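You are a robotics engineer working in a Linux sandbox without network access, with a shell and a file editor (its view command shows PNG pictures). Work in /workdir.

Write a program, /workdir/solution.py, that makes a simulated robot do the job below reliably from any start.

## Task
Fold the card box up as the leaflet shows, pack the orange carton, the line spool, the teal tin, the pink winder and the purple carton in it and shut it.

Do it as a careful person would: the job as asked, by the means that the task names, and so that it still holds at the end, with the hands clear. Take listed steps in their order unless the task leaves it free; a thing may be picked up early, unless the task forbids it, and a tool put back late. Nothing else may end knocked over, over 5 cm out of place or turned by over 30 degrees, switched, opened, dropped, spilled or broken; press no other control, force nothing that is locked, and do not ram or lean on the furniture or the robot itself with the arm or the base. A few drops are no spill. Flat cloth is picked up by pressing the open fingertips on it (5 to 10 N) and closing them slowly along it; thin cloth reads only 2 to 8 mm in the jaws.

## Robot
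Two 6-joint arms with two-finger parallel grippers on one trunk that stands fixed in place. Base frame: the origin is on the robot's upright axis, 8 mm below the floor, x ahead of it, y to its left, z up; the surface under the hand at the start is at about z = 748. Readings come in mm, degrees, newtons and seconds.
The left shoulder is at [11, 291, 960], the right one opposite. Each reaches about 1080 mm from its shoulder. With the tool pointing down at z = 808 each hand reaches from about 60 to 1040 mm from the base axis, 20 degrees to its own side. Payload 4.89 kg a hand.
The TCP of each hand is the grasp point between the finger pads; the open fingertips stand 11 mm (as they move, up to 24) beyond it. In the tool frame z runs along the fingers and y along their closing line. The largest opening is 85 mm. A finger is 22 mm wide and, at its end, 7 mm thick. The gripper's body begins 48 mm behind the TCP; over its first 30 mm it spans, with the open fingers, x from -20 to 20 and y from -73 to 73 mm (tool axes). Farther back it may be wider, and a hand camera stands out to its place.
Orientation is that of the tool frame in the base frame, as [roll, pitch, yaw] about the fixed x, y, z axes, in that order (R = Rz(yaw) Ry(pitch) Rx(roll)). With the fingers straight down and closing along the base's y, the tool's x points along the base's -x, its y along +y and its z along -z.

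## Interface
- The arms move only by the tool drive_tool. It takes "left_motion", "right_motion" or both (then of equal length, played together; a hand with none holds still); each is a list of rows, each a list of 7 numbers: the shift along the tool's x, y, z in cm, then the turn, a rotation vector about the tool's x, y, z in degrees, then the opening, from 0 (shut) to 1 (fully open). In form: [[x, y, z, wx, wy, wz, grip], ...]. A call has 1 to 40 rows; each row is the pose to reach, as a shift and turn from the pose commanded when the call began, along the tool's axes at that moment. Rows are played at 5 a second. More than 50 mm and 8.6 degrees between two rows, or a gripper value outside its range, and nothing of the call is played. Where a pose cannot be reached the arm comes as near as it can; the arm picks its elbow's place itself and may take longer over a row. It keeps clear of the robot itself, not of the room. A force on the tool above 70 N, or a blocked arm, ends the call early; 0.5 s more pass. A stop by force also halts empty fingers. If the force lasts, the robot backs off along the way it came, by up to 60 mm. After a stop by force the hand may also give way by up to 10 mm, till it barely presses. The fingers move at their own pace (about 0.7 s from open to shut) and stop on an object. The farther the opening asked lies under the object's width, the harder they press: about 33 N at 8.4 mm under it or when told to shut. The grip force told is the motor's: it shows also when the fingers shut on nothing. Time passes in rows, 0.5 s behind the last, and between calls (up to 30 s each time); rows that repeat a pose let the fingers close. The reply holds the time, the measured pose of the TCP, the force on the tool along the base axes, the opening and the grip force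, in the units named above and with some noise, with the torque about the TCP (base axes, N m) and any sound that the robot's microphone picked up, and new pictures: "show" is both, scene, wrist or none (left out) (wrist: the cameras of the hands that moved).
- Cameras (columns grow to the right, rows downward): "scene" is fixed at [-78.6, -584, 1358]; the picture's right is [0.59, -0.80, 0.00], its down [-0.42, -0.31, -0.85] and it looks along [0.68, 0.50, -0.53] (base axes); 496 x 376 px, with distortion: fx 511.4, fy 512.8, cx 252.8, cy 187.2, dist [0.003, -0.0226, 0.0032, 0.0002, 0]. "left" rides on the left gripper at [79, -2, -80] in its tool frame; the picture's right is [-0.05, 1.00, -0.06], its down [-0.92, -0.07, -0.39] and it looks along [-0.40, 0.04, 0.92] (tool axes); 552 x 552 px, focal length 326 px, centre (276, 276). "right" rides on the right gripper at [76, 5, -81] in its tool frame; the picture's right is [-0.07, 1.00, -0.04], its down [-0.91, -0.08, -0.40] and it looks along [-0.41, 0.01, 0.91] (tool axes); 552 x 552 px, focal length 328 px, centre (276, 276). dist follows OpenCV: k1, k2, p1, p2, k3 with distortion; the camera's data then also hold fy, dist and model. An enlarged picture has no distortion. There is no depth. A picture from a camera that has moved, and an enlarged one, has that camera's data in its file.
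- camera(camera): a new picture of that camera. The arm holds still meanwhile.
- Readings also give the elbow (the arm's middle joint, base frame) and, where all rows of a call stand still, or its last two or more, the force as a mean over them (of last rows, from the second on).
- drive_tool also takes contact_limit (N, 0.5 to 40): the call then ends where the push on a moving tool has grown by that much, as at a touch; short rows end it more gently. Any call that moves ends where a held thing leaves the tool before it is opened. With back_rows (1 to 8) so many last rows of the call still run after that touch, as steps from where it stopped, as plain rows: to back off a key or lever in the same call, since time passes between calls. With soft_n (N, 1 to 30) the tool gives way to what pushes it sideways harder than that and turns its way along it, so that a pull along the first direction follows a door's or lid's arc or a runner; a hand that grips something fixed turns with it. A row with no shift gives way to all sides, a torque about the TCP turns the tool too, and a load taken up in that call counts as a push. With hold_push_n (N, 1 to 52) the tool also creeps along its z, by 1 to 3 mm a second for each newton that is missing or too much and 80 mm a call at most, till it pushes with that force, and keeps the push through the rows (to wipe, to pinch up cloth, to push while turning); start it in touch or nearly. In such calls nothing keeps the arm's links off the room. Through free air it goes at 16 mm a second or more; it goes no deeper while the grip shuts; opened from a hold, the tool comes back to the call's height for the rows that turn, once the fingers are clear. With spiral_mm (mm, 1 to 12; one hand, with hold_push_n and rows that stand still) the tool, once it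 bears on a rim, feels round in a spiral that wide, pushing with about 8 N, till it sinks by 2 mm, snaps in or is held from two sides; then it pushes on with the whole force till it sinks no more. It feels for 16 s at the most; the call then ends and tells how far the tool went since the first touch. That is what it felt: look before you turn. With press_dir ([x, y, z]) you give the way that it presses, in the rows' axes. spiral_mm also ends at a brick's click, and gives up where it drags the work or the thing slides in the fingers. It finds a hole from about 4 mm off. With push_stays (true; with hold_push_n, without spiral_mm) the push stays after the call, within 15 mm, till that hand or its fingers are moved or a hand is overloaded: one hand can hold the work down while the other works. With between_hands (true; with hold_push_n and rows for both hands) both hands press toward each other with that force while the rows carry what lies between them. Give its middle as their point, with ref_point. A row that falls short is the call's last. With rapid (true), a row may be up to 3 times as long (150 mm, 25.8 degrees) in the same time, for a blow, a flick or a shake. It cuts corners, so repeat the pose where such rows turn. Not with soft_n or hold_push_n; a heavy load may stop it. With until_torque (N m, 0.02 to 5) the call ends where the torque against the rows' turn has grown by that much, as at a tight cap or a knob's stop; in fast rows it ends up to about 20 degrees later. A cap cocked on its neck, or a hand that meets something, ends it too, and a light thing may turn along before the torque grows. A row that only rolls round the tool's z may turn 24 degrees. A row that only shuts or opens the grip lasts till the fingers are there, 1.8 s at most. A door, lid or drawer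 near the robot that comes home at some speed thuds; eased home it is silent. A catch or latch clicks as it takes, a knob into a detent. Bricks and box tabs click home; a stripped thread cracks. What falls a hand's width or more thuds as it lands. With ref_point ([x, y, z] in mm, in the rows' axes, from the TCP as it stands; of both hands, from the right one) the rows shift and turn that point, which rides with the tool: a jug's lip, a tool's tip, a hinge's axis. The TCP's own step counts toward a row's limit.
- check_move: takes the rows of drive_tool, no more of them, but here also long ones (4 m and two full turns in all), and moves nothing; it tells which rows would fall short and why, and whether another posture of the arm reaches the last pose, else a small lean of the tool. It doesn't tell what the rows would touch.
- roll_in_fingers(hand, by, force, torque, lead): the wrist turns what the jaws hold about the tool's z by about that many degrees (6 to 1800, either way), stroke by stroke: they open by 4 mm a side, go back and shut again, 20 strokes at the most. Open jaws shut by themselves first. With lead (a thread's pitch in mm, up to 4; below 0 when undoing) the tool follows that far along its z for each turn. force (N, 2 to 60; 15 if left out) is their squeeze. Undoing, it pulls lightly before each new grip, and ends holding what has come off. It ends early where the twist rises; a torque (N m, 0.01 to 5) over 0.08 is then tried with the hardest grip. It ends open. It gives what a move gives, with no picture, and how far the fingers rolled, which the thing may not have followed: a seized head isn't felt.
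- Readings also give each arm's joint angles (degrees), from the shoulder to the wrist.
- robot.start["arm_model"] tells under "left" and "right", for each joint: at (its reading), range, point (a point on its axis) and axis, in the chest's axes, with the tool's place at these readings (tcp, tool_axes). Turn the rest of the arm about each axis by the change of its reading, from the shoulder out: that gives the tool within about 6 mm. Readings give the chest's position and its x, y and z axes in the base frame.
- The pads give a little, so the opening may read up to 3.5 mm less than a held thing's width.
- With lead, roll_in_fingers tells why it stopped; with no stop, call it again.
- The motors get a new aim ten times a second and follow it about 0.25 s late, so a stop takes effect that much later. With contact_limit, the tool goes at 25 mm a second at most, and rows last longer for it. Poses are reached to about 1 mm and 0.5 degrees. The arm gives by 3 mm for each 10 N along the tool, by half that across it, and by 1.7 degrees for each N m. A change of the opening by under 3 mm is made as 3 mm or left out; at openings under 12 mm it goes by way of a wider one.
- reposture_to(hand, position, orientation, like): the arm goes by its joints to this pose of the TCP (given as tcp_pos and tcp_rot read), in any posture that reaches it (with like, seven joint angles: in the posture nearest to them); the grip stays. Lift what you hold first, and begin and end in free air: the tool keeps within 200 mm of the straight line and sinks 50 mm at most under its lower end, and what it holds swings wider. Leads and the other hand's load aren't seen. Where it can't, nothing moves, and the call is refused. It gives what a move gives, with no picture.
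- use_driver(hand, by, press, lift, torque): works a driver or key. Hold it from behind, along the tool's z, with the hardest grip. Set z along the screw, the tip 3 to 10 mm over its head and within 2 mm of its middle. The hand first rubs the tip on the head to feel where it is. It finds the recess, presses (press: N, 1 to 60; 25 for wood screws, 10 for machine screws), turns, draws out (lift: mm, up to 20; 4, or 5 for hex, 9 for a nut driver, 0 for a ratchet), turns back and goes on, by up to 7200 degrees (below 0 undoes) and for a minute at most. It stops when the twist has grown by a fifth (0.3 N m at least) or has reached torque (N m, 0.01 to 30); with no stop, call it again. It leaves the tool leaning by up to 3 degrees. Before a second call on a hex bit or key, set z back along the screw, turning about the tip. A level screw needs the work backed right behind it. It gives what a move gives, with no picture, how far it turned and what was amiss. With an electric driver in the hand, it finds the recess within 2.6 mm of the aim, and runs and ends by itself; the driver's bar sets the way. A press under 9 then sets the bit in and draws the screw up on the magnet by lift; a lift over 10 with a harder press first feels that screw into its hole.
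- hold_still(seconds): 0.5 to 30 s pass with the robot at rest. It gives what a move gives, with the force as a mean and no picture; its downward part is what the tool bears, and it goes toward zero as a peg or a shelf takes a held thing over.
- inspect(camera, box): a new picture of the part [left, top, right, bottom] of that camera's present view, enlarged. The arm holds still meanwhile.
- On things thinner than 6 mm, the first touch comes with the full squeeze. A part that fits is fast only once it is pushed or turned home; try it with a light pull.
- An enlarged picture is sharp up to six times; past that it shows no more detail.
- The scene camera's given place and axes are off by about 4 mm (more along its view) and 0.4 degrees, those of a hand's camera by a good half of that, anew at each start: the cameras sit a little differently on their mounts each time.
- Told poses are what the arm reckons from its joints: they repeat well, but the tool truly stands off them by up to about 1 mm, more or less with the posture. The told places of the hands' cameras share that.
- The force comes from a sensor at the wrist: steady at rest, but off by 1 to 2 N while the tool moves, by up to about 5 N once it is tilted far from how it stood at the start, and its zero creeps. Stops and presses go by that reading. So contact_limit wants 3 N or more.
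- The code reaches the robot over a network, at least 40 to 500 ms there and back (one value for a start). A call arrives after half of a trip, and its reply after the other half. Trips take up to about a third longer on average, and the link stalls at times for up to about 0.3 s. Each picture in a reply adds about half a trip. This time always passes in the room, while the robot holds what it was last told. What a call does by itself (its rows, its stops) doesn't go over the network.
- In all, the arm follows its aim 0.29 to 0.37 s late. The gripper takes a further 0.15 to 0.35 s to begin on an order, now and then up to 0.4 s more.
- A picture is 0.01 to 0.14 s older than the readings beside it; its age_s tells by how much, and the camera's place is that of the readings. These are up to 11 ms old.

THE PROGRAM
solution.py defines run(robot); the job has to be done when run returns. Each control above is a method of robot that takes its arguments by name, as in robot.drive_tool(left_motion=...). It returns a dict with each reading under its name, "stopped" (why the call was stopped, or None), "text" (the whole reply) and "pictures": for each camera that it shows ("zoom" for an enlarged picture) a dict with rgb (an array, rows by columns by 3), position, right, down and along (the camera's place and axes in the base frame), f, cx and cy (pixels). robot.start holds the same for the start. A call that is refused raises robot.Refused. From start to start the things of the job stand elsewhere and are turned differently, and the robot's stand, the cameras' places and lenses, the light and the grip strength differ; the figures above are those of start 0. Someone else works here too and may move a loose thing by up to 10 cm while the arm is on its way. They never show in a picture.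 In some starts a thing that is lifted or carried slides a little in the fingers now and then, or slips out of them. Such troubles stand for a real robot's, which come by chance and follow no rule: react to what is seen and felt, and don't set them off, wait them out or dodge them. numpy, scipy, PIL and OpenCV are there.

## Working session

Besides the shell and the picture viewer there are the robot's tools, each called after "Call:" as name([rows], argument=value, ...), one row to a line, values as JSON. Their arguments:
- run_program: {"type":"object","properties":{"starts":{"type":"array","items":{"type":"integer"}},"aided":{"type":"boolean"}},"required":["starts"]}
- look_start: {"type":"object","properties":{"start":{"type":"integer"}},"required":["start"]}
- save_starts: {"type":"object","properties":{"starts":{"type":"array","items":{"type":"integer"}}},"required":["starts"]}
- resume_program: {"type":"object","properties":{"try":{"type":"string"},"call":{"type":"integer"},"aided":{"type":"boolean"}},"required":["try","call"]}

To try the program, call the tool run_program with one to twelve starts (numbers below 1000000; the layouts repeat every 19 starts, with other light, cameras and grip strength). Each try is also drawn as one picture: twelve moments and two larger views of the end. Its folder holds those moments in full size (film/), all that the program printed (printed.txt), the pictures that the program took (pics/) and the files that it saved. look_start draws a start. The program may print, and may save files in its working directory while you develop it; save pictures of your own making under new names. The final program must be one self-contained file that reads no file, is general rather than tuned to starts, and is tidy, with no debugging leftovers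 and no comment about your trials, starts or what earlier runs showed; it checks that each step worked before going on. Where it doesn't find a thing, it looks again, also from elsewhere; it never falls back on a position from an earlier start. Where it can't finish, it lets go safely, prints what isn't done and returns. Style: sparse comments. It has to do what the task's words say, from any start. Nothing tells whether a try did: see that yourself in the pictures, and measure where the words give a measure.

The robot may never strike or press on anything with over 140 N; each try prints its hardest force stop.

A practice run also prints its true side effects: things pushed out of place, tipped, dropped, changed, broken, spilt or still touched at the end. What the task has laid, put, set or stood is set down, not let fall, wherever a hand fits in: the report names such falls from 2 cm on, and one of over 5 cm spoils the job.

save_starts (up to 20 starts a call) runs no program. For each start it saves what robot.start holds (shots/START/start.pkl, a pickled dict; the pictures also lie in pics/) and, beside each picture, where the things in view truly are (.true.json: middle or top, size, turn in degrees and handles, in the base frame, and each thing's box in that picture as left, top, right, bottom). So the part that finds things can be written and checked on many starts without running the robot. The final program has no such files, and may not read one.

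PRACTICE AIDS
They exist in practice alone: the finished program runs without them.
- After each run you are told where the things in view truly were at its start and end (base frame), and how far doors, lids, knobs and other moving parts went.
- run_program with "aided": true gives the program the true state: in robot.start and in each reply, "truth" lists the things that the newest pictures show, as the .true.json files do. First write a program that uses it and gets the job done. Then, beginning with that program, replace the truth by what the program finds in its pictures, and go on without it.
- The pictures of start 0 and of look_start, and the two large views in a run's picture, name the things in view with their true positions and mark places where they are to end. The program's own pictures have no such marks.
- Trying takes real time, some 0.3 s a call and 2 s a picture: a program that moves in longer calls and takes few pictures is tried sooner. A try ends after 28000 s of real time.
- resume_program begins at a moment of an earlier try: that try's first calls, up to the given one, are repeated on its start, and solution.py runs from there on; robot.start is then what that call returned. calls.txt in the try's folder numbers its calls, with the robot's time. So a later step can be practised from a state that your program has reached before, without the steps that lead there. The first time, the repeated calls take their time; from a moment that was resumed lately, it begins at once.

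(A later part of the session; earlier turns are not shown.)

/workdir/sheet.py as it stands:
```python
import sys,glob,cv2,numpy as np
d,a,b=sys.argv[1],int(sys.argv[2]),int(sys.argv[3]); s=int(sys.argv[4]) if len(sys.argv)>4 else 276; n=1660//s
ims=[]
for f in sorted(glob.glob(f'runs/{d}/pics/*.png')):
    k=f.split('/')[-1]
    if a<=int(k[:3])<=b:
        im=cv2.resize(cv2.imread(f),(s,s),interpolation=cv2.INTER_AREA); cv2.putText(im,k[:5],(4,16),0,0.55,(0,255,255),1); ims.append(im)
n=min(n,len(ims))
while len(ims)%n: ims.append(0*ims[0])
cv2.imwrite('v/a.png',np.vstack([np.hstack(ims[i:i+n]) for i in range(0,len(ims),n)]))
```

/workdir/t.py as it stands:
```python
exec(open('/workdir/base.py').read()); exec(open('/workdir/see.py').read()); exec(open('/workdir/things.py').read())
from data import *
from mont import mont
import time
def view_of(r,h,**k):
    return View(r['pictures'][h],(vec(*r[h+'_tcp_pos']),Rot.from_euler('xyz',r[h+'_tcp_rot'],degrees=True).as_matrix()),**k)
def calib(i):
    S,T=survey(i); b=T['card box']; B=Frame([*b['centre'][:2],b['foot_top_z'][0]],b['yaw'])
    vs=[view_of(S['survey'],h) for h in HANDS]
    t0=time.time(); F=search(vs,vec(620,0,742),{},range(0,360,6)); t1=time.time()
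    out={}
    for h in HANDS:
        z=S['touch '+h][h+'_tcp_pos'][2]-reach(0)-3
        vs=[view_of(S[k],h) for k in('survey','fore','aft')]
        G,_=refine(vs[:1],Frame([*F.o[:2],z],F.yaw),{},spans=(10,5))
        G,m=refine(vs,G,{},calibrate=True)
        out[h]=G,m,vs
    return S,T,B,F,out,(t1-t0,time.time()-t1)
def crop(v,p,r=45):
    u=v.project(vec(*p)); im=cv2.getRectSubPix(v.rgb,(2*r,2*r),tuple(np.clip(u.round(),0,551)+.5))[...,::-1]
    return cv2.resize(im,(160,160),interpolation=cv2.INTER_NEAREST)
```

View /workdir/v/b.png

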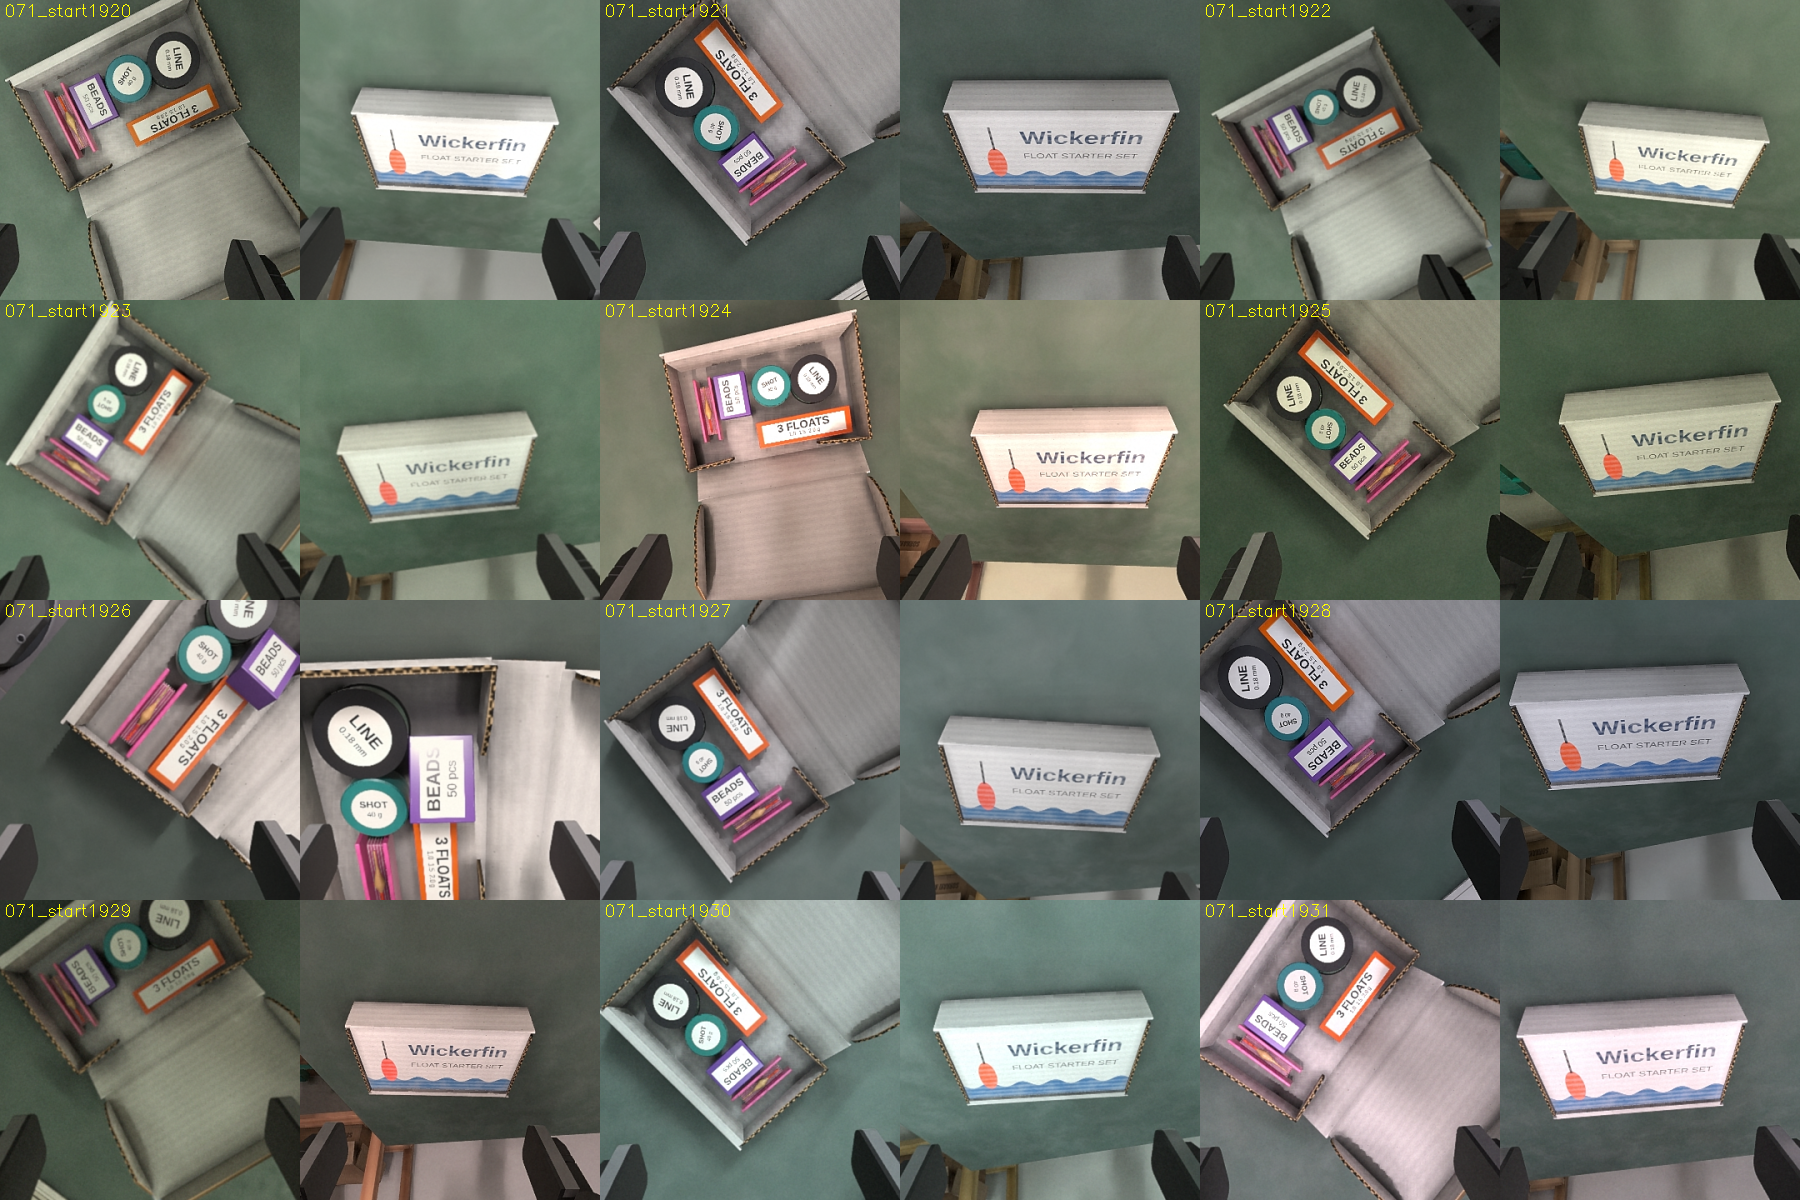

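```bash
cd /workdir && python3 sheet.py 071_start1926 313 391 270
```

```text
(no output)
```

View /workdir/v/a.png

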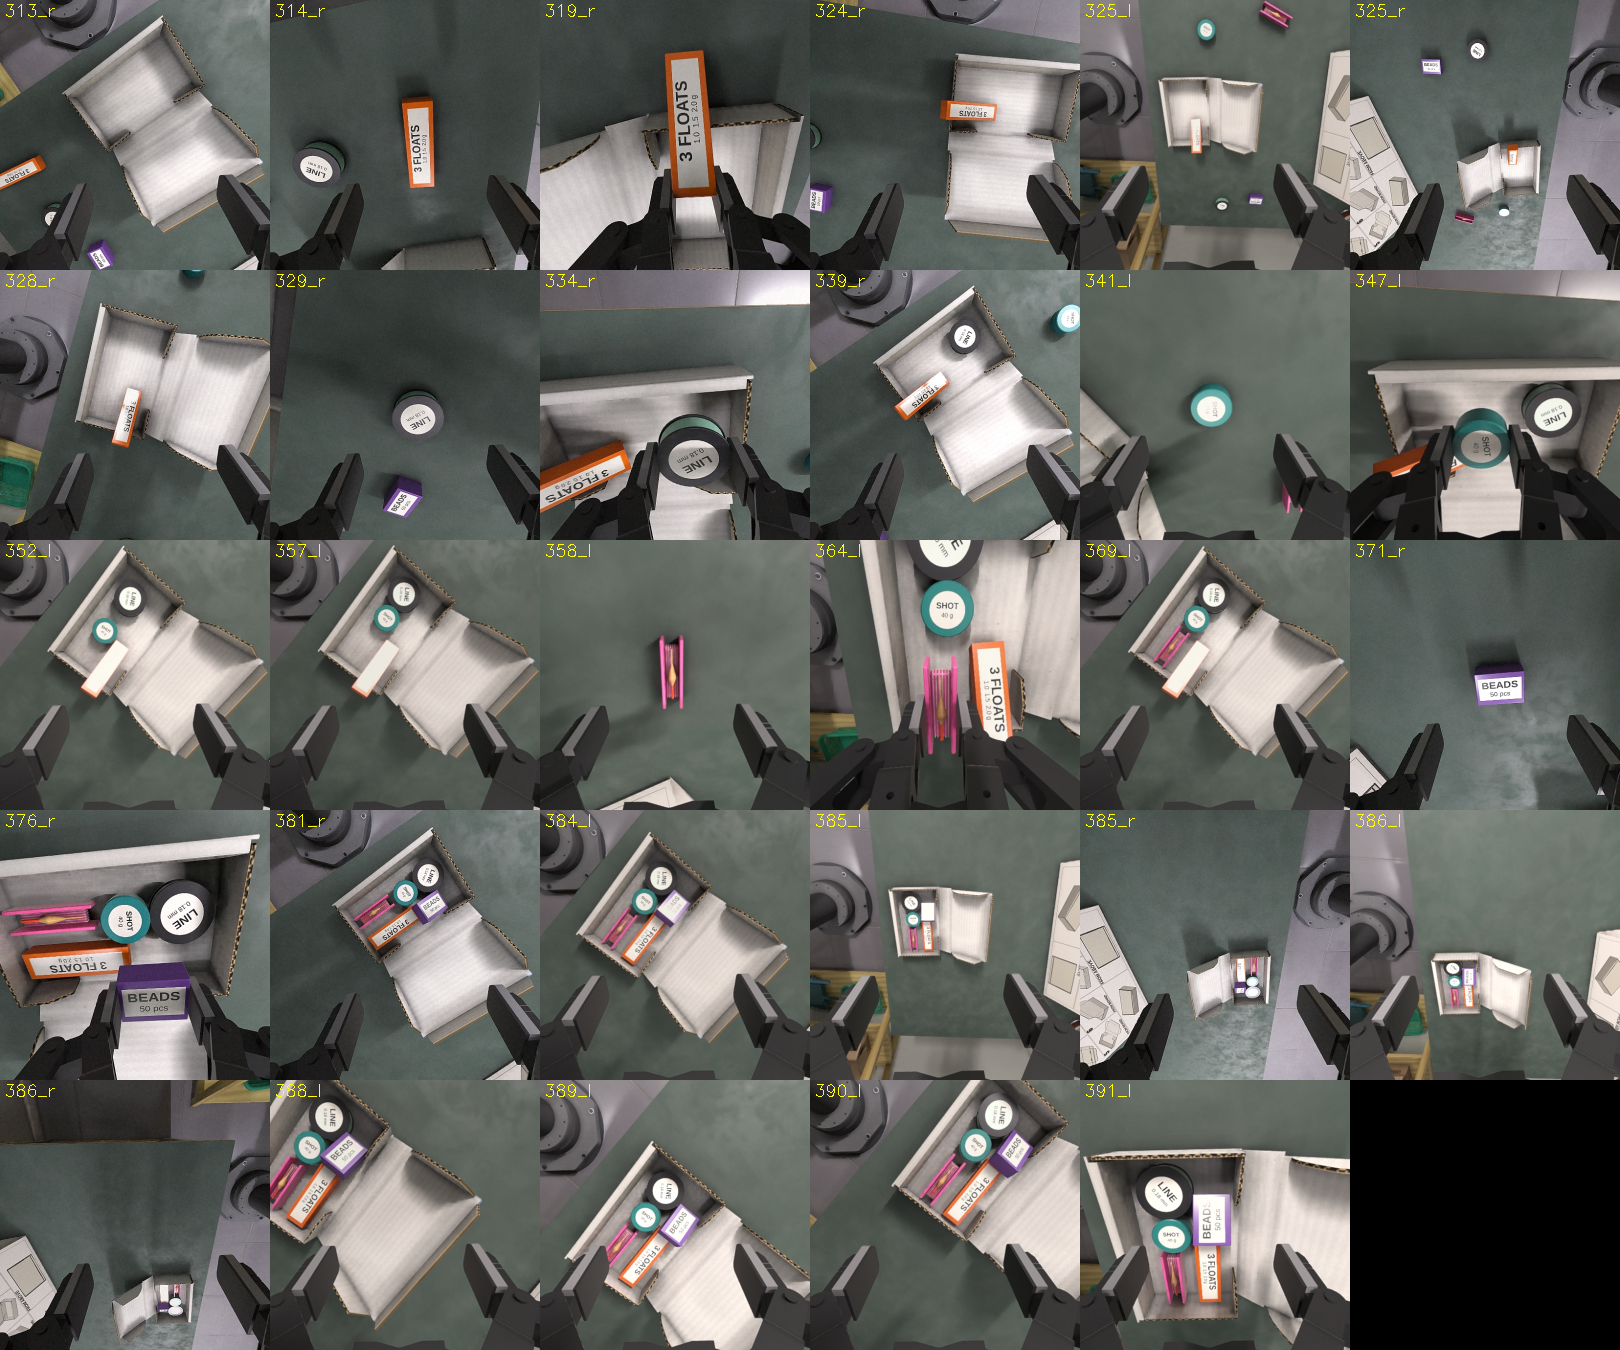

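```bash
cd /workdir && cat last2.py; cat runs/071_start1926/pics/319_right.json; cat vw.py | head -30; ls -d runs/0{54,55,56,57,67,68,71}* | tr '\n' ' '; grep -h "things" runs/054*/log.txt | head -24 | cut -c1-200
```

```text
import sys,glob,cv2,numpy as np
ims=[]
for d in sorted(sum([glob.glob(f'runs/{r}_start*') for r in sys.argv[1:]],[])):
    p=sorted(glob.glob(d+'/pics/*.png'))[-2:]
    a=np.hstack([cv2.resize(cv2.imread(f)[70:430,96:456],(300,300),interpolation=cv2.INTER_AREA) for f in p])
    cv2.putText(a,d[5:],(4,16),0,0.55,(0,255,255),1); ims.append(a)
while len(ims)%3: ims.append(0*ims[0])
cv2.imwrite('v/a.png',np.vstack([np.hstack(ims[i:i+3]) for i in range(0,len(ims),3)]))
{"position": [686.5, -42.6, 895.3], "right": [-0.9957, 0.092, -0.0142], "down": [0.0773, 0.9027, 0.4234], "along": [0.0518, 0.4204, -0.9059], "f": 349.6, "cx": 276.0, "cy": 276.0, "age_s": 0.044}from t import *
import glob,sys
def load(run):
    out=[]
    for d in pickle.load(open(f'/workdir/runs/{run}/views.pkl','rb')):
        h=list(d['last']['pictures'])[0]
        d['view']=view_of(d['last'],h,mount=d['mount'],offset=d['offset']); d['B']=Frame(*d['box']); d['run']=run
        out.append(d)
    return out
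def cut(d,p=(0,30,0),r=150,s=1.3):
    v=d['view']; u=v.project(d['B'].point(p)); im=cv2.getRectSubPix(v.rgb,(2*r,2*r),tuple(np.clip(u.round(),0,551)+.5))[...,::-1]
    im=cv2.resize(im,None,fx=s,fy=s,interpolation=cv2.INTER_CUBIC); cv2.putText(im,'%s %d'%(d['run'],d['call']),(3,14),0,.45,(0,255,255),1)
    return im
if __name__=='__main__':
    ims=[]
    for a in sys.argv[1:]:
        run,cs=a.split(':'); D=load(run)
        for c in cs.split(','): ims.append(cut(min(D,key=lambda d:abs(d['call']-int(c))),r=190,s=1))
    mont(ims,'v/a.png',min(3,len(ims)),1)
runs/054_start106 runs/054_start109 runs/054_start117 runs/055_start117 runs/056_start1900 runs/056_start1901 runs/056_start1902 runs/056_start1903 runs/056_start1904 runs/056_start1905 runs/056_start1906 runs/056_start1907 runs/056_start1908 runs/056_start1909 runs/057_start1901 runs/057_start1902 runs/057_start1905 runs/057_start1907 runs/067_start13 runs/067_start17 runs/067_start1902 runs/067_start1904 runs/067_start1907 runs/067_start1908 runs/068_start1910 runs/068_start1911 runs/068_start1912 runs/068_start1913 runs/068_start1914 runs/068_start1915 runs/068_start1916 runs/068_start1917 runs/068_start1918 runs/068_start1919 runs/071_start1920 runs/071_start1921 runs/071_start1922 runs/071_start1923 runs/071_start1924 runs/071_start1925 runs/071_start1926 runs/071_start1927 runs/071_start1928 runs/071_start1929 runs/071_start1930 runs/071_start1931    things 
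   things 
   things 
   things 
   things 
   things 
```

```bash
cd /workdir && python3 sheet.py 071_start1930 186 290 400; sed -n 185,215p runs/071_start1930/calls.txt | tr '\n' ';'; ls runs/071_start1930/film
```

```text
185 497.8 s drive_tool;186 500.4 s drive_tool;187 505.9 s drive_tool;188 508.4 s drive_tool;189 510.8 s drive_tool;190 515.7 s drive_tool;191 518.1 s drive_tool;192 520.2 s drive_tool;193 521.5 s drive_tool;194 522.8 s drive_tool;195 524.7 s drive_tool;196 528.0 s drive_tool;197 530.8 s drive_tool;198 532.9 s drive_tool;199 536.0 s drive_tool;200 540.0 s drive_tool;201 543.1 s drive_tool;202 546.0 s drive_tool;203 550.2 s drive_tool;204 553.5 s drive_tool;205 556.8 s drive_tool;206 557.9 s drive_tool;207 560.8 s drive_tool;208 566.1 s drive_tool;209 568.9 s drive_tool;210 571.2 s drive_tool;211 576.1 s drive_tool;212 578.4 s drive_tool;213 581.0 s drive_tool;214 582.3 s drive_tool;215 584.6 s drive_tool;00_0s.png
01_37s.png
02_73s.png
03_112s.png
04_168s.png
05_238s.png
06_330s.png
07_455s.png
08_631s.png
09_745s.png
10_873s.png
11_1007s.png
```

View /workdir/v/a.png

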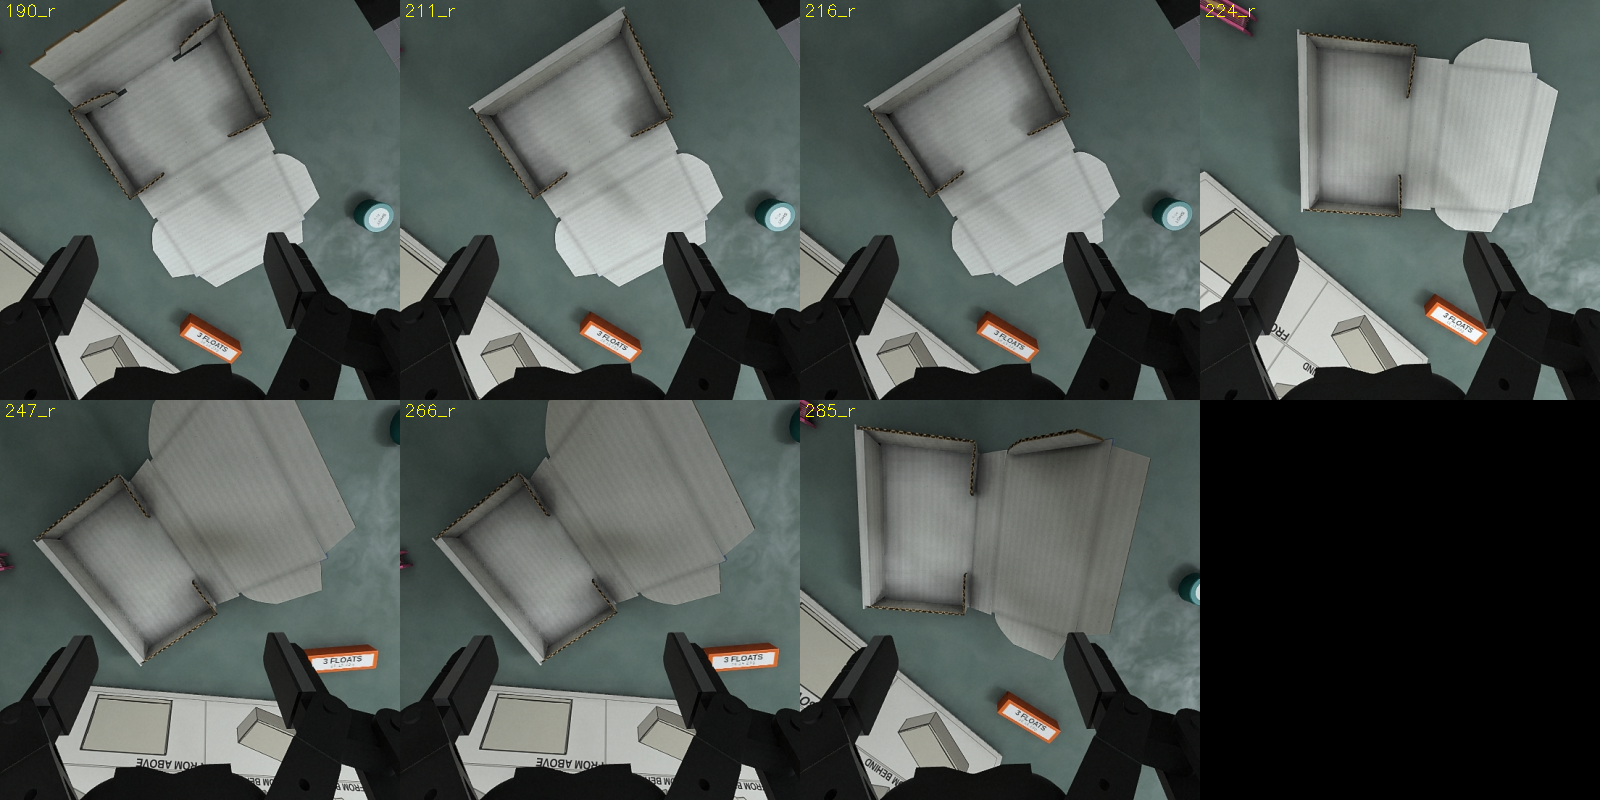

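```bash
cd /workdir && sed -n 205,262p runs/071_start1930/calls.txt | awk '{printf "%s %.1f %s; ", $1, $2-p, substr($4,1,4); p=$2}'; echo; grep -h -A22 "== step 8" runs/067_start13/log.txt | cut -c1-150; grep -h "things" runs/06*/log.txt runs/05*/log.txt runs/04*/log.txt runs/03*/log.txt | grep -c "unseen"
```

```text
205 556.8 driv; 206 1.1 driv; 207 2.9 driv; 208 5.3 driv; 209 2.8 driv; 210 2.3 driv; 211 4.9 driv; 212 2.3 driv; 213 2.6 driv; 214 1.3 driv; 215 2.3 driv; 216 3.5 driv; 217 5.0 driv; 218 3.1 driv; 219 2.9 driv; 220 4.0 driv; 221 3.3 driv; 222 3.3 driv; 223 1.1 driv; 224 2.6 driv; 225 3.7 driv; 226 1.4 driv; 227 2.5 driv; 228 3.3 driv; 229 1.3 driv; 230 5.6 driv; 231 3.6 hold; 232 2.5 driv; 233 2.9 driv; 234 3.5 driv; 235 3.4 driv; 236 3.1 driv; 237 2.5 driv; 238 3.7 driv; 239 3.3 driv; 240 1.2 driv; 241 2.5 driv; 242 3.5 driv; 243 1.3 driv; 244 2.5 driv; 245 3.3 driv; 246 2.2 driv; 247 5.6 driv; 248 3.6 hold; 249 2.5 driv; 250 2.3 driv; 251 3.3 driv; 252 2.5 driv; 253 3.5 driv; 254 2.5 driv; 255 2.9 driv; 256 3.3 driv; 257 2.5 driv; 258 2.8 driv; 259 2.3 driv; 260 4.3 driv; 261 2.9 driv; 262 2.3 driv; 
== step 8 fold one wing of the lid in call 184
185 t515 travel<rest<fold_wing R[-225.9,-86.7,169.6] F[0,-1,-0] w0.0/26
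186 t518 travel<hold_lid<fold_wing L[34.7,111.5,93.6] F[0,1,0] w29.9/0
187 t522 hold_lid<fold_wing L[34.8,151.6,21.0] F[1,0,-1] w29.9/0
188 t523 lower<press<hold_lid L[35.2,152.4,14.2] F[1,0,-0] w29.9/0
189 t525 press<hold_lid<fold_wing L[35.4,151.4,6.1] F[-4,8,39] w31.6/8
190 t529 travel<prise<overfold l[35.4,151.4,6.1] F[-4,8,39] w31.6/8 R[-136.7,157.9,49.5] F[0,0,0] w0.0/26
191 t530 prise<overfold<fold_wing l[35.4,151.4,6.1] F[-4,8,39] w31.6/8 R[-135.8,158.2,6.8] F[0,-0,0] w0.0/26 lean 0.0,0.1
192 t533 prise<overfold<fold_wing l[35.4,151.4,6.2] F[-4,8,38] w31.6/8 R[-127.1,158.1,0.4] F[-19,-1,5] w0.0/22 lean 0.2,-1.0
193 t536 prise<overfold<fold_wing l[37.1,151.2,6.1] F[-0,6,37] w31.3/7 R[-110.9,158.1,26.4] F[-16,0,19] w0.0/22 lean -0.1,-2.0
194 t538 prise<overfold<fold_wing l[37.1,151.1,6.1] F[-1,7,38] w31.6/8 R[-134.6,157.5,30.0] F[0,-1,-0] w0.0/26 lean -0.1,0.1
195 t543 overfold<fold_wing l[37.1,151.0,6.1] F[-1,7,38] w31.6/8 R[-75.6,157.8,9.5] F[-2,-1,3] w0.0/22
196 t547 pause<overfold<fold_wing l[37.1,151.0,6.1] F[-1,7,38] w31.6/7
197 t549 overfold<fold_wing l[37.1,150.9,6.1] F[-1,7,38] w31.6/7 R[-124.4,158.3,58.0] F[-0,-1,-1] w0.0/26
198 t552 release<fold_wing L[36.0,152.6,51.0] F[0,0,-1] w53.6/0
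199 t555 travel<rest<lay_down L[171.2,309.2,170.6] F[-0,-0,-0] w0.0/26
200 t559 travel<lay_down<locate R[-19.7,35.3,59.6] F[-0,-1,-0] w0.0/26
201 t562 lay_down<locate<measure R[-19.6,34.5,3.7] F[0,-1,0] w0.0/26
202 t564 travel<look<look_down R[52.0,80.7,202.7] F[0,-1,-1] w85.3/0 | BW=35 IW=89 LBE=92 LLW=93 RBE=92 RFE=89 RS=92 WT=89 box[2,0,2] -0.1 tilt0
   fit True like 0.83/0.84 at 670,-260,732 405 back 34 err 0.8,1.3,0.2
   things 
   angle ('wing', -1) 92
== step 9 fold the other wing in call 202
304
```

```bash
cd /workdir && cat > solution.py <<'E'
def run(robot):
    print(robot.start["text"])
    for c in ("scene","left","right"): robot.camera(camera=c)
E
```

```text
(no output)
```

Call:
resume_program(try="071_start1930", call=208)

```text
start 1930: the program ran to its end; ended at 567 s after 3 calls; force stops 1, the hardest at 70 N; side effects: set box lid is still touched; picture: runs/072_start1930/film.png
truly, at the start (base frame, mm): card box middle [584.0, -9.0, 738.0], turned 88.0 degrees; orange carton middle [690.0, 179.0, 746.0], turned 104.0 degrees; card box inside top [582.0, -9.0, 739.0], turned 88.0 degrees; line spool middle [523.0, -291.0, 746.0], turned 137.0 degrees; teal tin middle [416.0, 201.0, 747.0], turned 23.0 degrees; pink winder middle [650.0, -247.0, 745.0], turned 22.0 degrees; purple carton middle [463.0, -358.0, 746.0], turned 159.0 degrees; card box right back ear middle [510.0, 104.0, 738.0], turned to 0.0 degrees (shut 90.0, open 0.0); card box right side middle [588.0, 101.0, 738.0], turned to 0.0 degrees (shut 90.0, open 0.0); card box right lid wing middle [434.0, 97.0, 738.0], turned to 0.0 degrees (shut 90.0, open 0.0); card box right front ear middle [667.0, 98.0, 738.0], turned to 0.0 degrees (shut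 90.0, open 0.0); card box back wall middle [506.0, -7.0, 738.0], turned to -0.0 degrees (shut 90.0, open 0.0); card box lid middle [433.0, -4.0, 738.0], turned to -0.0 degrees (shut 90.0, open 0.0); card box front wall middle [662.0, -12.0, 738.0], turned to -0.0 degrees (shut 90.0, open 0.0); card box wall top middle [684.0, -13.0, 738.0], turned to -0.0 degrees (shut 90.0, open 0.0); card box inner wall middle [706.0, -13.0, 738.0], turned to 0.0 degrees (shut 90.0, open 0.0)
truly, at the end (base frame, mm): card box middle [626.0, -56.0, 772.0], turned 45.0 degrees; orange carton middle [707.0, 228.0, 746.0], turned 104.0 degrees; card box inside top [625.0, -54.0, 772.0], turned 45.0 degrees; line spool middle [523.0, -291.0, 746.0], turned 137.0 degrees; teal tin middle [412.0, 219.0, 747.0], turned 23.0 degrees; pink winder middle [658.0, -254.0, 745.0], turned 23.0 degrees; purple carton middle [463.0, -358.0, 746.0], turned 159.0 degrees; card box left side middle [553.0, -112.0, 788.0], turned to 89.2 degrees (shut 90.0, open 0.0); card box lid middle [528.0, 44.0, 738.0], turned to 0.0 degrees (shut 90.0, open 0.0); card box left front ear middle [602.0, -128.0, 820.0], turned to 89.5 degrees (shut 90.0, open 0.0); card box right lid wing middle [598.0, 117.0, 738.0], turned to 0.3 degrees (shut 90.0, open 0.0); card box lid flap middle [480.0, 93.0, 738.0], turned to 0.1 degrees (shut 90.0, open 0.0); card box back wall middle [579.0, -8.0, 738.0], turned to 35.6 degrees (shut 90.0, open 0.0); card box right back ear middle [638.0, 32.0, 755.0], turned to 94.3 degrees (shut 90.0, open 0.0); card box left back ear middle [538.0, -65.0, 756.0], turned to 92.6 degrees (shut 90.0, open 0.0); card box wall top middle [643.0, -72.0, 836.0], turned to 88.7 degrees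 (shut 90.0, open 0.0)
truly, parts that move: card box right back ear turns from 90 (shut) to 0 (open) degrees: 0 at the start, -71.1 to 169.7 on the way, 94.3 at the end; card box right side turns from 90 (shut) to 0 (open) degrees: 0 at the start, 0 to 158.1 on the way, 92 at the end; card box right lid wing turns from 90 (shut) to 0 (open) degrees: 0 at the start, 0 to 0.3 on the way, 0.3 at the end; card box right front ear turns from 90 (shut) to 0 (open) degrees: 0 at the start, -71.1 to 169 on the way, 89.5 at the end; card box back wall turns from 90 (shut) to 0 (open) degrees: -0 at the start, -0.1 to 86.5 on the way, 35.6 at the end; card box lid turns from 90 (shut) to 0 (open) degrees: -0 at the start, -0 to 0.1 on the way, 0 at the end; card box front wall turns from 90 (shut) to 0 (open) degrees: -0 at the start, -0.1 to 91.8 on the way, 89.2 at the end; card box wall top turns from 90 (shut) to 0 (open) degrees: -0 at the start, -0 to 97.2 on the way, 88.7 at the end
time: 566.1
left_tcp_pos: [560.9, 73.6, 763.6]
left_tcp_rot: [-179.9, 20.1, 44.6]
left_contact_force: [-11.0, -0.1, 46.4]
left_ft_torque: [0.31, 0.5, 0.07]
left_gripper_width: 32.9
left_finger_force: 7.5
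left_joint angles: [14.9, 36.9, 0.0, 101.0, 127.2, 72.8, -122.2]
left_elbow: [305.0, 348.1, 1300.0]
right_tcp_pos: [553.5, -110.4, 837.8]
right_tcp_rot: [179.9, -1.0, 134.4]
right_contact_force: [0.0, -0.8, 0.3]
right_ft_torque: [0.1, 0.02, 0.01]
right_gripper_width: 30.0
right_finger_force: 0.0
right_joint angles: [18.4, 25.1, 0.0, 107.6, 132.2, 89.0, 64.0]
right_elbow: [229.0, -356.9, 1345.0]
right joints allow a turn about the tool's z of: [110.0, -240.0]
chest position: [-1.0, -0.1, 960.2]
chest axes: [[1.0, 0.0, 0.0011], [0.0, 1.0, 0.0002], [-0.0011, -0.0002, 1.0]]
stops so far: 1, the hardest at 70 N
```

```bash
cd /workdir && sed -n 168,216p runs/071_start1930/calls.txt | awk '{printf "%s %.1f; ", $1, $2-p; p=$2}'; echo; grep -h -A26 "== step 7" runs/067_start13/log.txt | cut -c1-150; for f in runs/0{39,45,46,54,57,67}*/log.txt; do echo -n "$f "; grep -E "^[0-9]+ t[0-9]+ raise_back" $f | head -1 | cut -c1-150; done 2>/dev/null | cut -c6- | sed 's/log.txt//'
```

```text
168 450.2; 169 2.4; 170 2.7; 171 2.7; 172 3.2; 173 1.5; 174 2.5; 175 5.4; 176 2.7; 177 2.6; 178 4.1; 179 1.9; 180 1.3; 181 4.0; 182 3.0; 183 4.4; 184 2.1; 185 1.1; 186 2.6; 187 5.5; 188 2.5; 189 2.4; 190 4.9; 191 2.4; 192 2.1; 193 1.3; 194 1.3; 195 1.9; 196 3.3; 197 2.8; 198 2.1; 199 3.1; 200 4.0; 201 3.1; 202 2.9; 203 4.2; 204 3.3; 205 3.3; 206 1.1; 207 2.9; 208 5.3; 209 2.8; 210 2.3; 211 4.9; 212 2.3; 213 2.6; 214 1.3; 215 2.3; 216 3.5; 
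== step 7 raise the back wall call 159
160 t438 travel<look<look_down R[25.5,75.2,202.7] F[1,-0,0] w85.3/0 | FW=89 IW=89 LBE=93 LS=92 RBE=93 RS=92 WT=89 box[-0,-1,2] -0.1 tilt0
   fit True like 1.00/0.67 at 588,-241,732 349 back 0 err -0.4,-0.8,-0.1
161 t444 travel<pinch<turn_box R[-91.3,16.1,71.2] F[0,-0,0] w30.4/0
162 t446 lower<pinch<turn_box R[-91.4,15.1,27.3] F[0,-0,0] w30.4/0
163 t448 pinch<turn_box<raise_back R[-91.4,15.3,27.5] F[1,-0,0] w2.9/27
164 t453 turn_box<raise_back R[18.2,-68.8,28.2] F[0,0,0] w2.9/26
165 t455 let_go<turn_box<raise_back R[-91.2,14.6,29.4] F[0,-0,0] w29.9/0
166 t456 let_go<turn_box<raise_back R[-91.4,14.8,74.5] F[-0,-0,0] w29.9/0
167 t460 travel<look<look_down R[51.7,34.2,202.7] F[-0,0,-1] w85.3/0 | FW=89 IW=89 LBE=93 LFE=89 LS=92 RBE=93 RFE=89 RS=92 WT=89 box[-1,-1,2] 0.0 tilt
   fit True like 0.99/0.68 at 667,-259,732 405 back 0 err -0.1,-0.3,-0.1
168 t463 travel<rest<raise_back R[-225.6,-89.6,169.1] F[0,-0,-0] w0.0/25
169 t466 travel<hold_lid<raise_back L[35.9,148.8,33.3] F[-0,0,0] w29.9/0
170 t469 hold_lid<raise_back L[34.9,150.2,20.7] F[0,1,-0] w29.9/0
171 t470 lower<press<hold_lid L[35.0,151.3,14.1] F[1,1,0] w29.9/0
172 t472 press<hold_lid<raise_back L[35.1,150.5,6.1] F[-2,7,38] w31.6/8
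173 t478 travel<pinch<raise_back l[35.1,150.4,6.1] F[-2,7,38] w31.6/8 R[-91.4,-7.7,52.5] F[1,0,-1] w29.9/0
174 t481 lower<pinch<raise_back l[35.1,150.4,6.1] F[-3,7,38] w31.6/8 R[-91.3,14.9,12.6] F[1,0,-0] w29.9/0
175 t483 pinch<raise_back l[35.1,150.3,6.1] F[-2,7,38] w31.6/8 R[-91.2,15.9,12.4] F[3,1,-0] w2.9/27
176 t488 raise_back l[35.1,150.4,6.1] F[-3,7,38] w31.6/8 R[-91.4,72.6,46.6] F[1,-13,3] w3.2/26
177 t490 raise_back l[35.3,150.2,6.2] F[-2,7,38] w31.6/7 R[-91.2,36.9,40.2] F[1,5,2] w2.9/26
178 t493 let_go<raise_back l[35.2,150.1,6.2] F[-2,7,38] w31.6/7 R[-91.3,36.7,41.3] F[-1,-0,0] w29.9/0
179 t494 let_go<raise_back l[35.2,150.1,6.2] F[-2,7,38] w31.6/8 R[-91.4,43.6,83.6] F[-0,-1,-0] w29.9/0
180 t497 release<raise_back L[35.8,151.4,50.8] F[1,0,-1] w53.9/0
181 t500 travel<rest<lay_down L[169.9,306.3,170.4] F[0,0,-0] w0.0/26
182 t505 travel<lay_down<locate R[-19.6,35.6,60.1] F[0,-1,0] w0.0/26
183 t508 lay_down<locate<raise_back R[-19.8,35.0,3.2] F[-0,-0,2] w0.0/22
039_start0/ 199 t514 raise_back l[35.7,151.0,6.0] F[-5,6,44] w32.9/8 R[-91.9,71.3,46.2] F[-2,-12,4] w2.8/27
039_start1/ 221 t731 raise_back l[35.7,150.7,6.3] F[-4,10,44] w31.5/11 R[-92.0,70.9,45.1] F[-1,-13,5] w2.8/38
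039_start10/ 177 t518 raise_back l[35.1,150.7,6.0] F[-7,6,43] w32.4/8 R[-90.7,71.4,46.1] F[4,-9,3] w3.2/24
039_start11/ 160 t520 raise_back l[35.5,150.7,5.8] F[-5,6,48] w32.4/8 R[-91.6,70.3,46.5] F[-1,-12,1] w2.9/30
039_start2/ 188 t540 raise_back l[35.6,150.3,6.1] F[-9,6,49] w31.5/10 R[-91.6,71.2,45.1] F[-5,-10,6] w2.8/28
039_start4/ 190 t532 raise_back l[35.4,150.8,6.2] F[-4,6,40] w33.2/6 R[-91.0,71.8,46.5] F[2,-5,3] w3.2/17
039_start5/ 211 t652 raise_back l[35.1,151.2,6.2] F[-8,8,40] w34.1/6 R[-91.4,73.4,46.4] F[-1,-7,1] w3.1/16
039_start6/ 199 t544 raise_back l[35.3,151.2,5.7] F[-6,7,50] w33.2/10 R[-90.8,70.4,45.3] F[-3,-11,3] w2.9/28
039_start8/ 208 t583 raise_back l[35.0,150.7,5.8] F[-9,3,47] w32.4/7 R[-91.3,72.5,46.3] F[-1,-8,3] w3.2/20
039_start9/ 198 t646 raise_back l[35.6,151.1,6.2] F[-11,6,48] w33.1/9 R[-90.9,72.1,46.5] F[3,-10,5] w2.7/16
045_start1/ runs/046_start12/log.txt 172 t487 raise_back l[35.1,151.4,5.8] F[-7,7,45] w32.0/9 R[-91.1,71.8,45.2] F[-2,-10,4] w3.2/27
046_start13/ 175 t486 raise_back l[35.1,151.3,6.2] F[-4,9,41] w32.5/10 R[-91.4,72.8,46.8] F[-1,-13,3] w3.2/27
046_start14/ 174 t498 raise_back l[36.5,148.8,-2.1] F[1,-1,21] w40.4/12 R[-91.9,73.4,45.2] F[-4,-5,5] w3.1/26
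046_start15/ 161 t443 raise_back l[35.3,151.4,5.9] F[-5,8,40] w31.2/9 R[-91.5,70.6,45.9] F[-2,-11,4] w2.8/38
046_start16/ 173 t500 raise_back l[34.9,151.6,5.8] F[-9,5,50] w32.3/9 R[-92.0,70.7,45.1] F[-7,-12,6] w3.2/32
046_start17/ 164 t463 raise_back l[35.6,151.7,6.2] F[-8,7,49] w32.0/10 R[-92.2,70.5,45.9] F[-9,-12,7] w2.8/33
046_start18/ 173 t509 raise_back l[35.6,151.2,6.0] F[-8,5,50] w33.1/9 R[-91.3,72.0,44.9] F[-2,-12,2] w3.2/19
046_start2/ 165 t473 raise_back l[35.3,151.2,6.3] F[-9,7,47] w32.0/10 R[-91.6,70.7,45.7] F[-3,-10,6] w2.8/29
046_start3/ 160 t460 raise_back l[35.4,150.4,5.8] F[-6,8,42] w33.3/8 R[-92.0,72.0,45.3] F[-1,-7,3] w3.0/23
046_start7/ 185 t582 raise_back l[35.3,151.5,5.8] F[-6,7,43] w31.9/10 R[-92.1,71.8,45.6] F[2,-13,4] w2.7/26
054_start106/ 162 t458 raise_back l[35.0,150.3,5.7] F[-6,4,49] w33.6/8 R[-91.2,71.6,46.1] F[0,-9,4] w3.2/23
054_start109/ 181 t510 raise_back l[34.6,151.5,6.1] F[-7,10,45] w32.6/9 R[-91.2,71.7,45.2] F[5,-14,2] w3.0/33
054_start117/ 164 t460 raise_back l[35.9,151.5,6.1] F[-6,10,46] w31.6/11 R[-91.8,70.9,46.4] F[-2,-11,5] w3.2/38
057_start1901/ 201 t556 raise_back l[35.8,150.4,6.2] F[-3,10,41] w32.4/8 R[-91.4,73.3,45.8] F[-3,-7,1] w2.9/19
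057_start1902/ 154 t467 raise_back l[36.8,151.9,5.9] F[-4,8,45] w31.5/9 R[-92.0,69.3,45.8] F[-9,-16,4] w2.7/39
057_start1905/ 167 t493 raise_back l[34.8,151.3,6.0] F[-5,4,41] w32.8/7 R[-91.9,72.8,46.4] F[3,-6,4] w3.2/18
057_start1907/ 188 t553 raise_back l[35.9,151.6,5.7] F[-6,9,42] w31.1/9 R[-91.4,70.9,45.7] F[-3,-14,3] w2.8/28
067_start13/ 176 t488 raise_back l[35.1,150.4,6.1] F[-3,7,38] w31.6/8 R[-91.4,72.6,46.6] F[1,-13,3] w3.2/26
067_start17/ 167 t475 raise_back l[35.3,151.5,6.1] F[-9,9,52] w31.5/12 R[-92.0,70.1,46.4] F[-8,-12,7] w2.8/33
067_start1902/ 167 t503 raise_back l[35.7,151.8,6.0] F[-6,9,46] w31.5/10 R[-91.6,69.1,45.4] F[-7,-18,4] w2.7/38
067_start1904/ 185 t494 raise_back l[35.3,151.0,6.0] F[-5,11,43] w31.7/10 R[-91.5,70.0,46.3] F[1,-11,3] w2.9/35
067_start1907/ 187 t551 raise_back l[35.5,151.5,5.9] F[-7,8,41] w31.9/8 R[-91.4,71.7,46.0] F[1,-14,3] w2.8/28
067_start1908/ 163 t485 raise_back l[35.7,151.4,6.0] F[-7,5,46] w31.6/8 R[-91.5,73.1,45.1] F[-4,-6,2] w2.7/20
```

```bash
cd /workdir && cat > solution.py <<'E'
def run(robot):
    print(robot.start["text"], robot.start["stopped"])
    for c in ("scene","left","right"): robot.camera(camera=c)
E
ls runs | tail -3; md5sum old/v71/solution.py; diff job.py old/v71/job.py && echo same
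```

```text
071_start1930
071_start1931
072_start1930
1d8d8c31fae0d9bf3a2208dca7c54e7d  old/v71/solution.py
same
```

Call:
resume_program(try="071_start1930", call=191)

```text
start 1930: the program ran to its end; ended at 519 s after 3 calls; force stops 1, the hardest at 70 N; side effects: set box lid is still touched; set box left side is still touched; picture: runs/073_start1930/film.png
truly, at the start (base frame, mm): card box middle [584.0, -9.0, 738.0], turned 88.0 degrees; orange carton middle [690.0, 179.0, 746.0], turned 104.0 degrees; card box inside top [582.0, -9.0, 739.0], turned 88.0 degrees; line spool middle [523.0, -291.0, 746.0], turned 137.0 degrees; teal tin middle [416.0, 201.0, 747.0], turned 23.0 degrees; pink winder middle [650.0, -247.0, 745.0], turned 22.0 degrees; purple carton middle [463.0, -358.0, 746.0], turned 159.0 degrees; card box right back ear middle [510.0, 104.0, 738.0], turned to 0.0 degrees (shut 90.0, open 0.0); card box right side middle [588.0, 101.0, 738.0], turned to 0.0 degrees (shut 90.0, open 0.0); card box right lid wing middle [434.0, 97.0, 738.0], turned to 0.0 degrees (shut 90.0, open 0.0); card box right front ear middle [667.0, 98.0, 738.0], turned to 0.0 degrees (shut 90.0, open 0.0); card box back wall middle [506.0, -7.0, 738.0], turned to -0.0 degrees (shut 90.0, open 0.0); card box lid middle [433.0, -4.0, 738.0], turned to -0.0 degrees (shut 90.0, open 0.0); card box front wall middle [662.0, -12.0, 738.0], turned to -0.0 degrees (shut 90.0, open 0.0); card box wall top middle [684.0, -13.0, 738.0], turned to -0.0 degrees (shut 90.0, open 0.0); card box inner wall middle [706.0, -13.0, 738.0], turned to 0.0 degrees (shut 90.0, open 0.0)
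truly, at the end (base frame, mm): card box middle [624.0, -53.0, 777.0], turned 45.0 degrees; orange carton middle [707.0, 228.0, 746.0], turned 104.0 degrees; card box inside top [622.0, -51.0, 777.0], turned 45.0 degrees; line spool middle [523.0, -291.0, 746.0], turned 137.0 degrees; teal tin middle [412.0, 219.0, 747.0], turned 23.0 degrees; pink winder middle [658.0, -254.0, 745.0], turned 23.0 degrees; purple carton middle [463.0, -358.0, 746.0], turned 159.0 degrees; card box left side middle [549.0, -108.0, 791.0], turned to 89.2 degrees (shut 90.0, open 0.0); card box lid middle [528.0, 44.0, 738.0], turned to 0.0 degrees (shut 90.0, open 0.0); card box left back ear middle [536.0, -64.0, 755.0], turned to 92.6 degrees (shut 90.0, open 0.0); card box right lid wing middle [598.0, 117.0, 738.0], turned to 0.3 degrees (shut 90.0, open 0.0); card box left front ear middle [596.0, -122.0, 828.0], turned to 89.5 degrees (shut 90.0, open 0.0); card box lid flap middle [480.0, 93.0, 738.0], turned to 0.1 degrees (shut 90.0, open 0.0); card box back wall middle [579.0, -8.0, 738.0], turned to 41.2 degrees (shut 90.0, open 0.0); card box inner wall middle [642.0, -72.0, 826.0], turned to 90.2 degrees (shut 90.0, open 0.0); card box wall top middle [636.0, -65.0, 842.0], turned to 88.7 degrees (shut 90.0, open 0.0)
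truly, parts that move: card box right back ear turns from 90 (shut) to 0 (open) degrees: 0 at the start, -71.1 to 169.7 on the way, 94.3 at the end; card box right side turns from 90 (shut) to 0 (open) degrees: 0 at the start, 0 to 158.1 on the way, 92 at the end; card box right lid wing turns from 90 (shut) to 0 (open) degrees: 0 at the start, 0 to 0.3 on the way, 0.3 at the end; card box right front ear turns from 90 (shut) to 0 (open) degrees: 0 at the start, -71.1 to 169 on the way, 89.5 at the end; card box back wall turns from 90 (shut) to 0 (open) degrees: -0 at the start, -0.1 to 86.5 on the way, 41.2 at the end; card box lid turns from 90 (shut) to 0 (open) degrees: -0 at the start, -0 to 0.1 on the way, 0 at the end; card box front wall turns from 90 (shut) to 0 (open) degrees: -0 at the start, -0.1 to 91.8 on the way, 89.2 at the end; card box wall top turns from 90 (shut) to 0 (open) degrees: -0 at the start, -0 to 97.2 on the way, 88.7 at the end
time: 518.1
left_tcp_pos: [556.4, 73.5, 750.8]
left_tcp_rot: [-180.0, 19.8, 45.1]
left_contact_force: [-1.8, 0.8, 12.7]
left_ft_torque: [-0.09, -0.09, 0.14]
left_gripper_width: 67.3
left_finger_force: 5.7
left_joint angles: [15.1, 37.7, 0.0, 102.3, 129.9, 72.9, -121.3]
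left_elbow: [309.0, 346.1, 1296.0]
right_tcp_pos: [540.9, -100.0, 798.9]
right_tcp_rot: [179.8, 11.6, 135.1]
right_contact_force: [-2.9, 3.5, 1.1]
right_ft_torque: [0.18, 0.05, 0.02]
right_gripper_width: 3.3
right_finger_force: 16.2
right_joint angles: [24.8, 29.0, 0.0, 111.8, 145.1, 100.8, 69.3]
right_elbow: [244.0, -326.9, 1332.0]
right joints allow a turn about the tool's z of: [100.0, -240.0]
chest position: [-0.1, -0.1, 960.1]
chest axes: [[1.0, -0.0001, 0.0003], [0.0001, 1.0, 0.0001], [-0.0003, -0.0001, 1.0]]
stops so far: 1, the hardest at 70 N None
```

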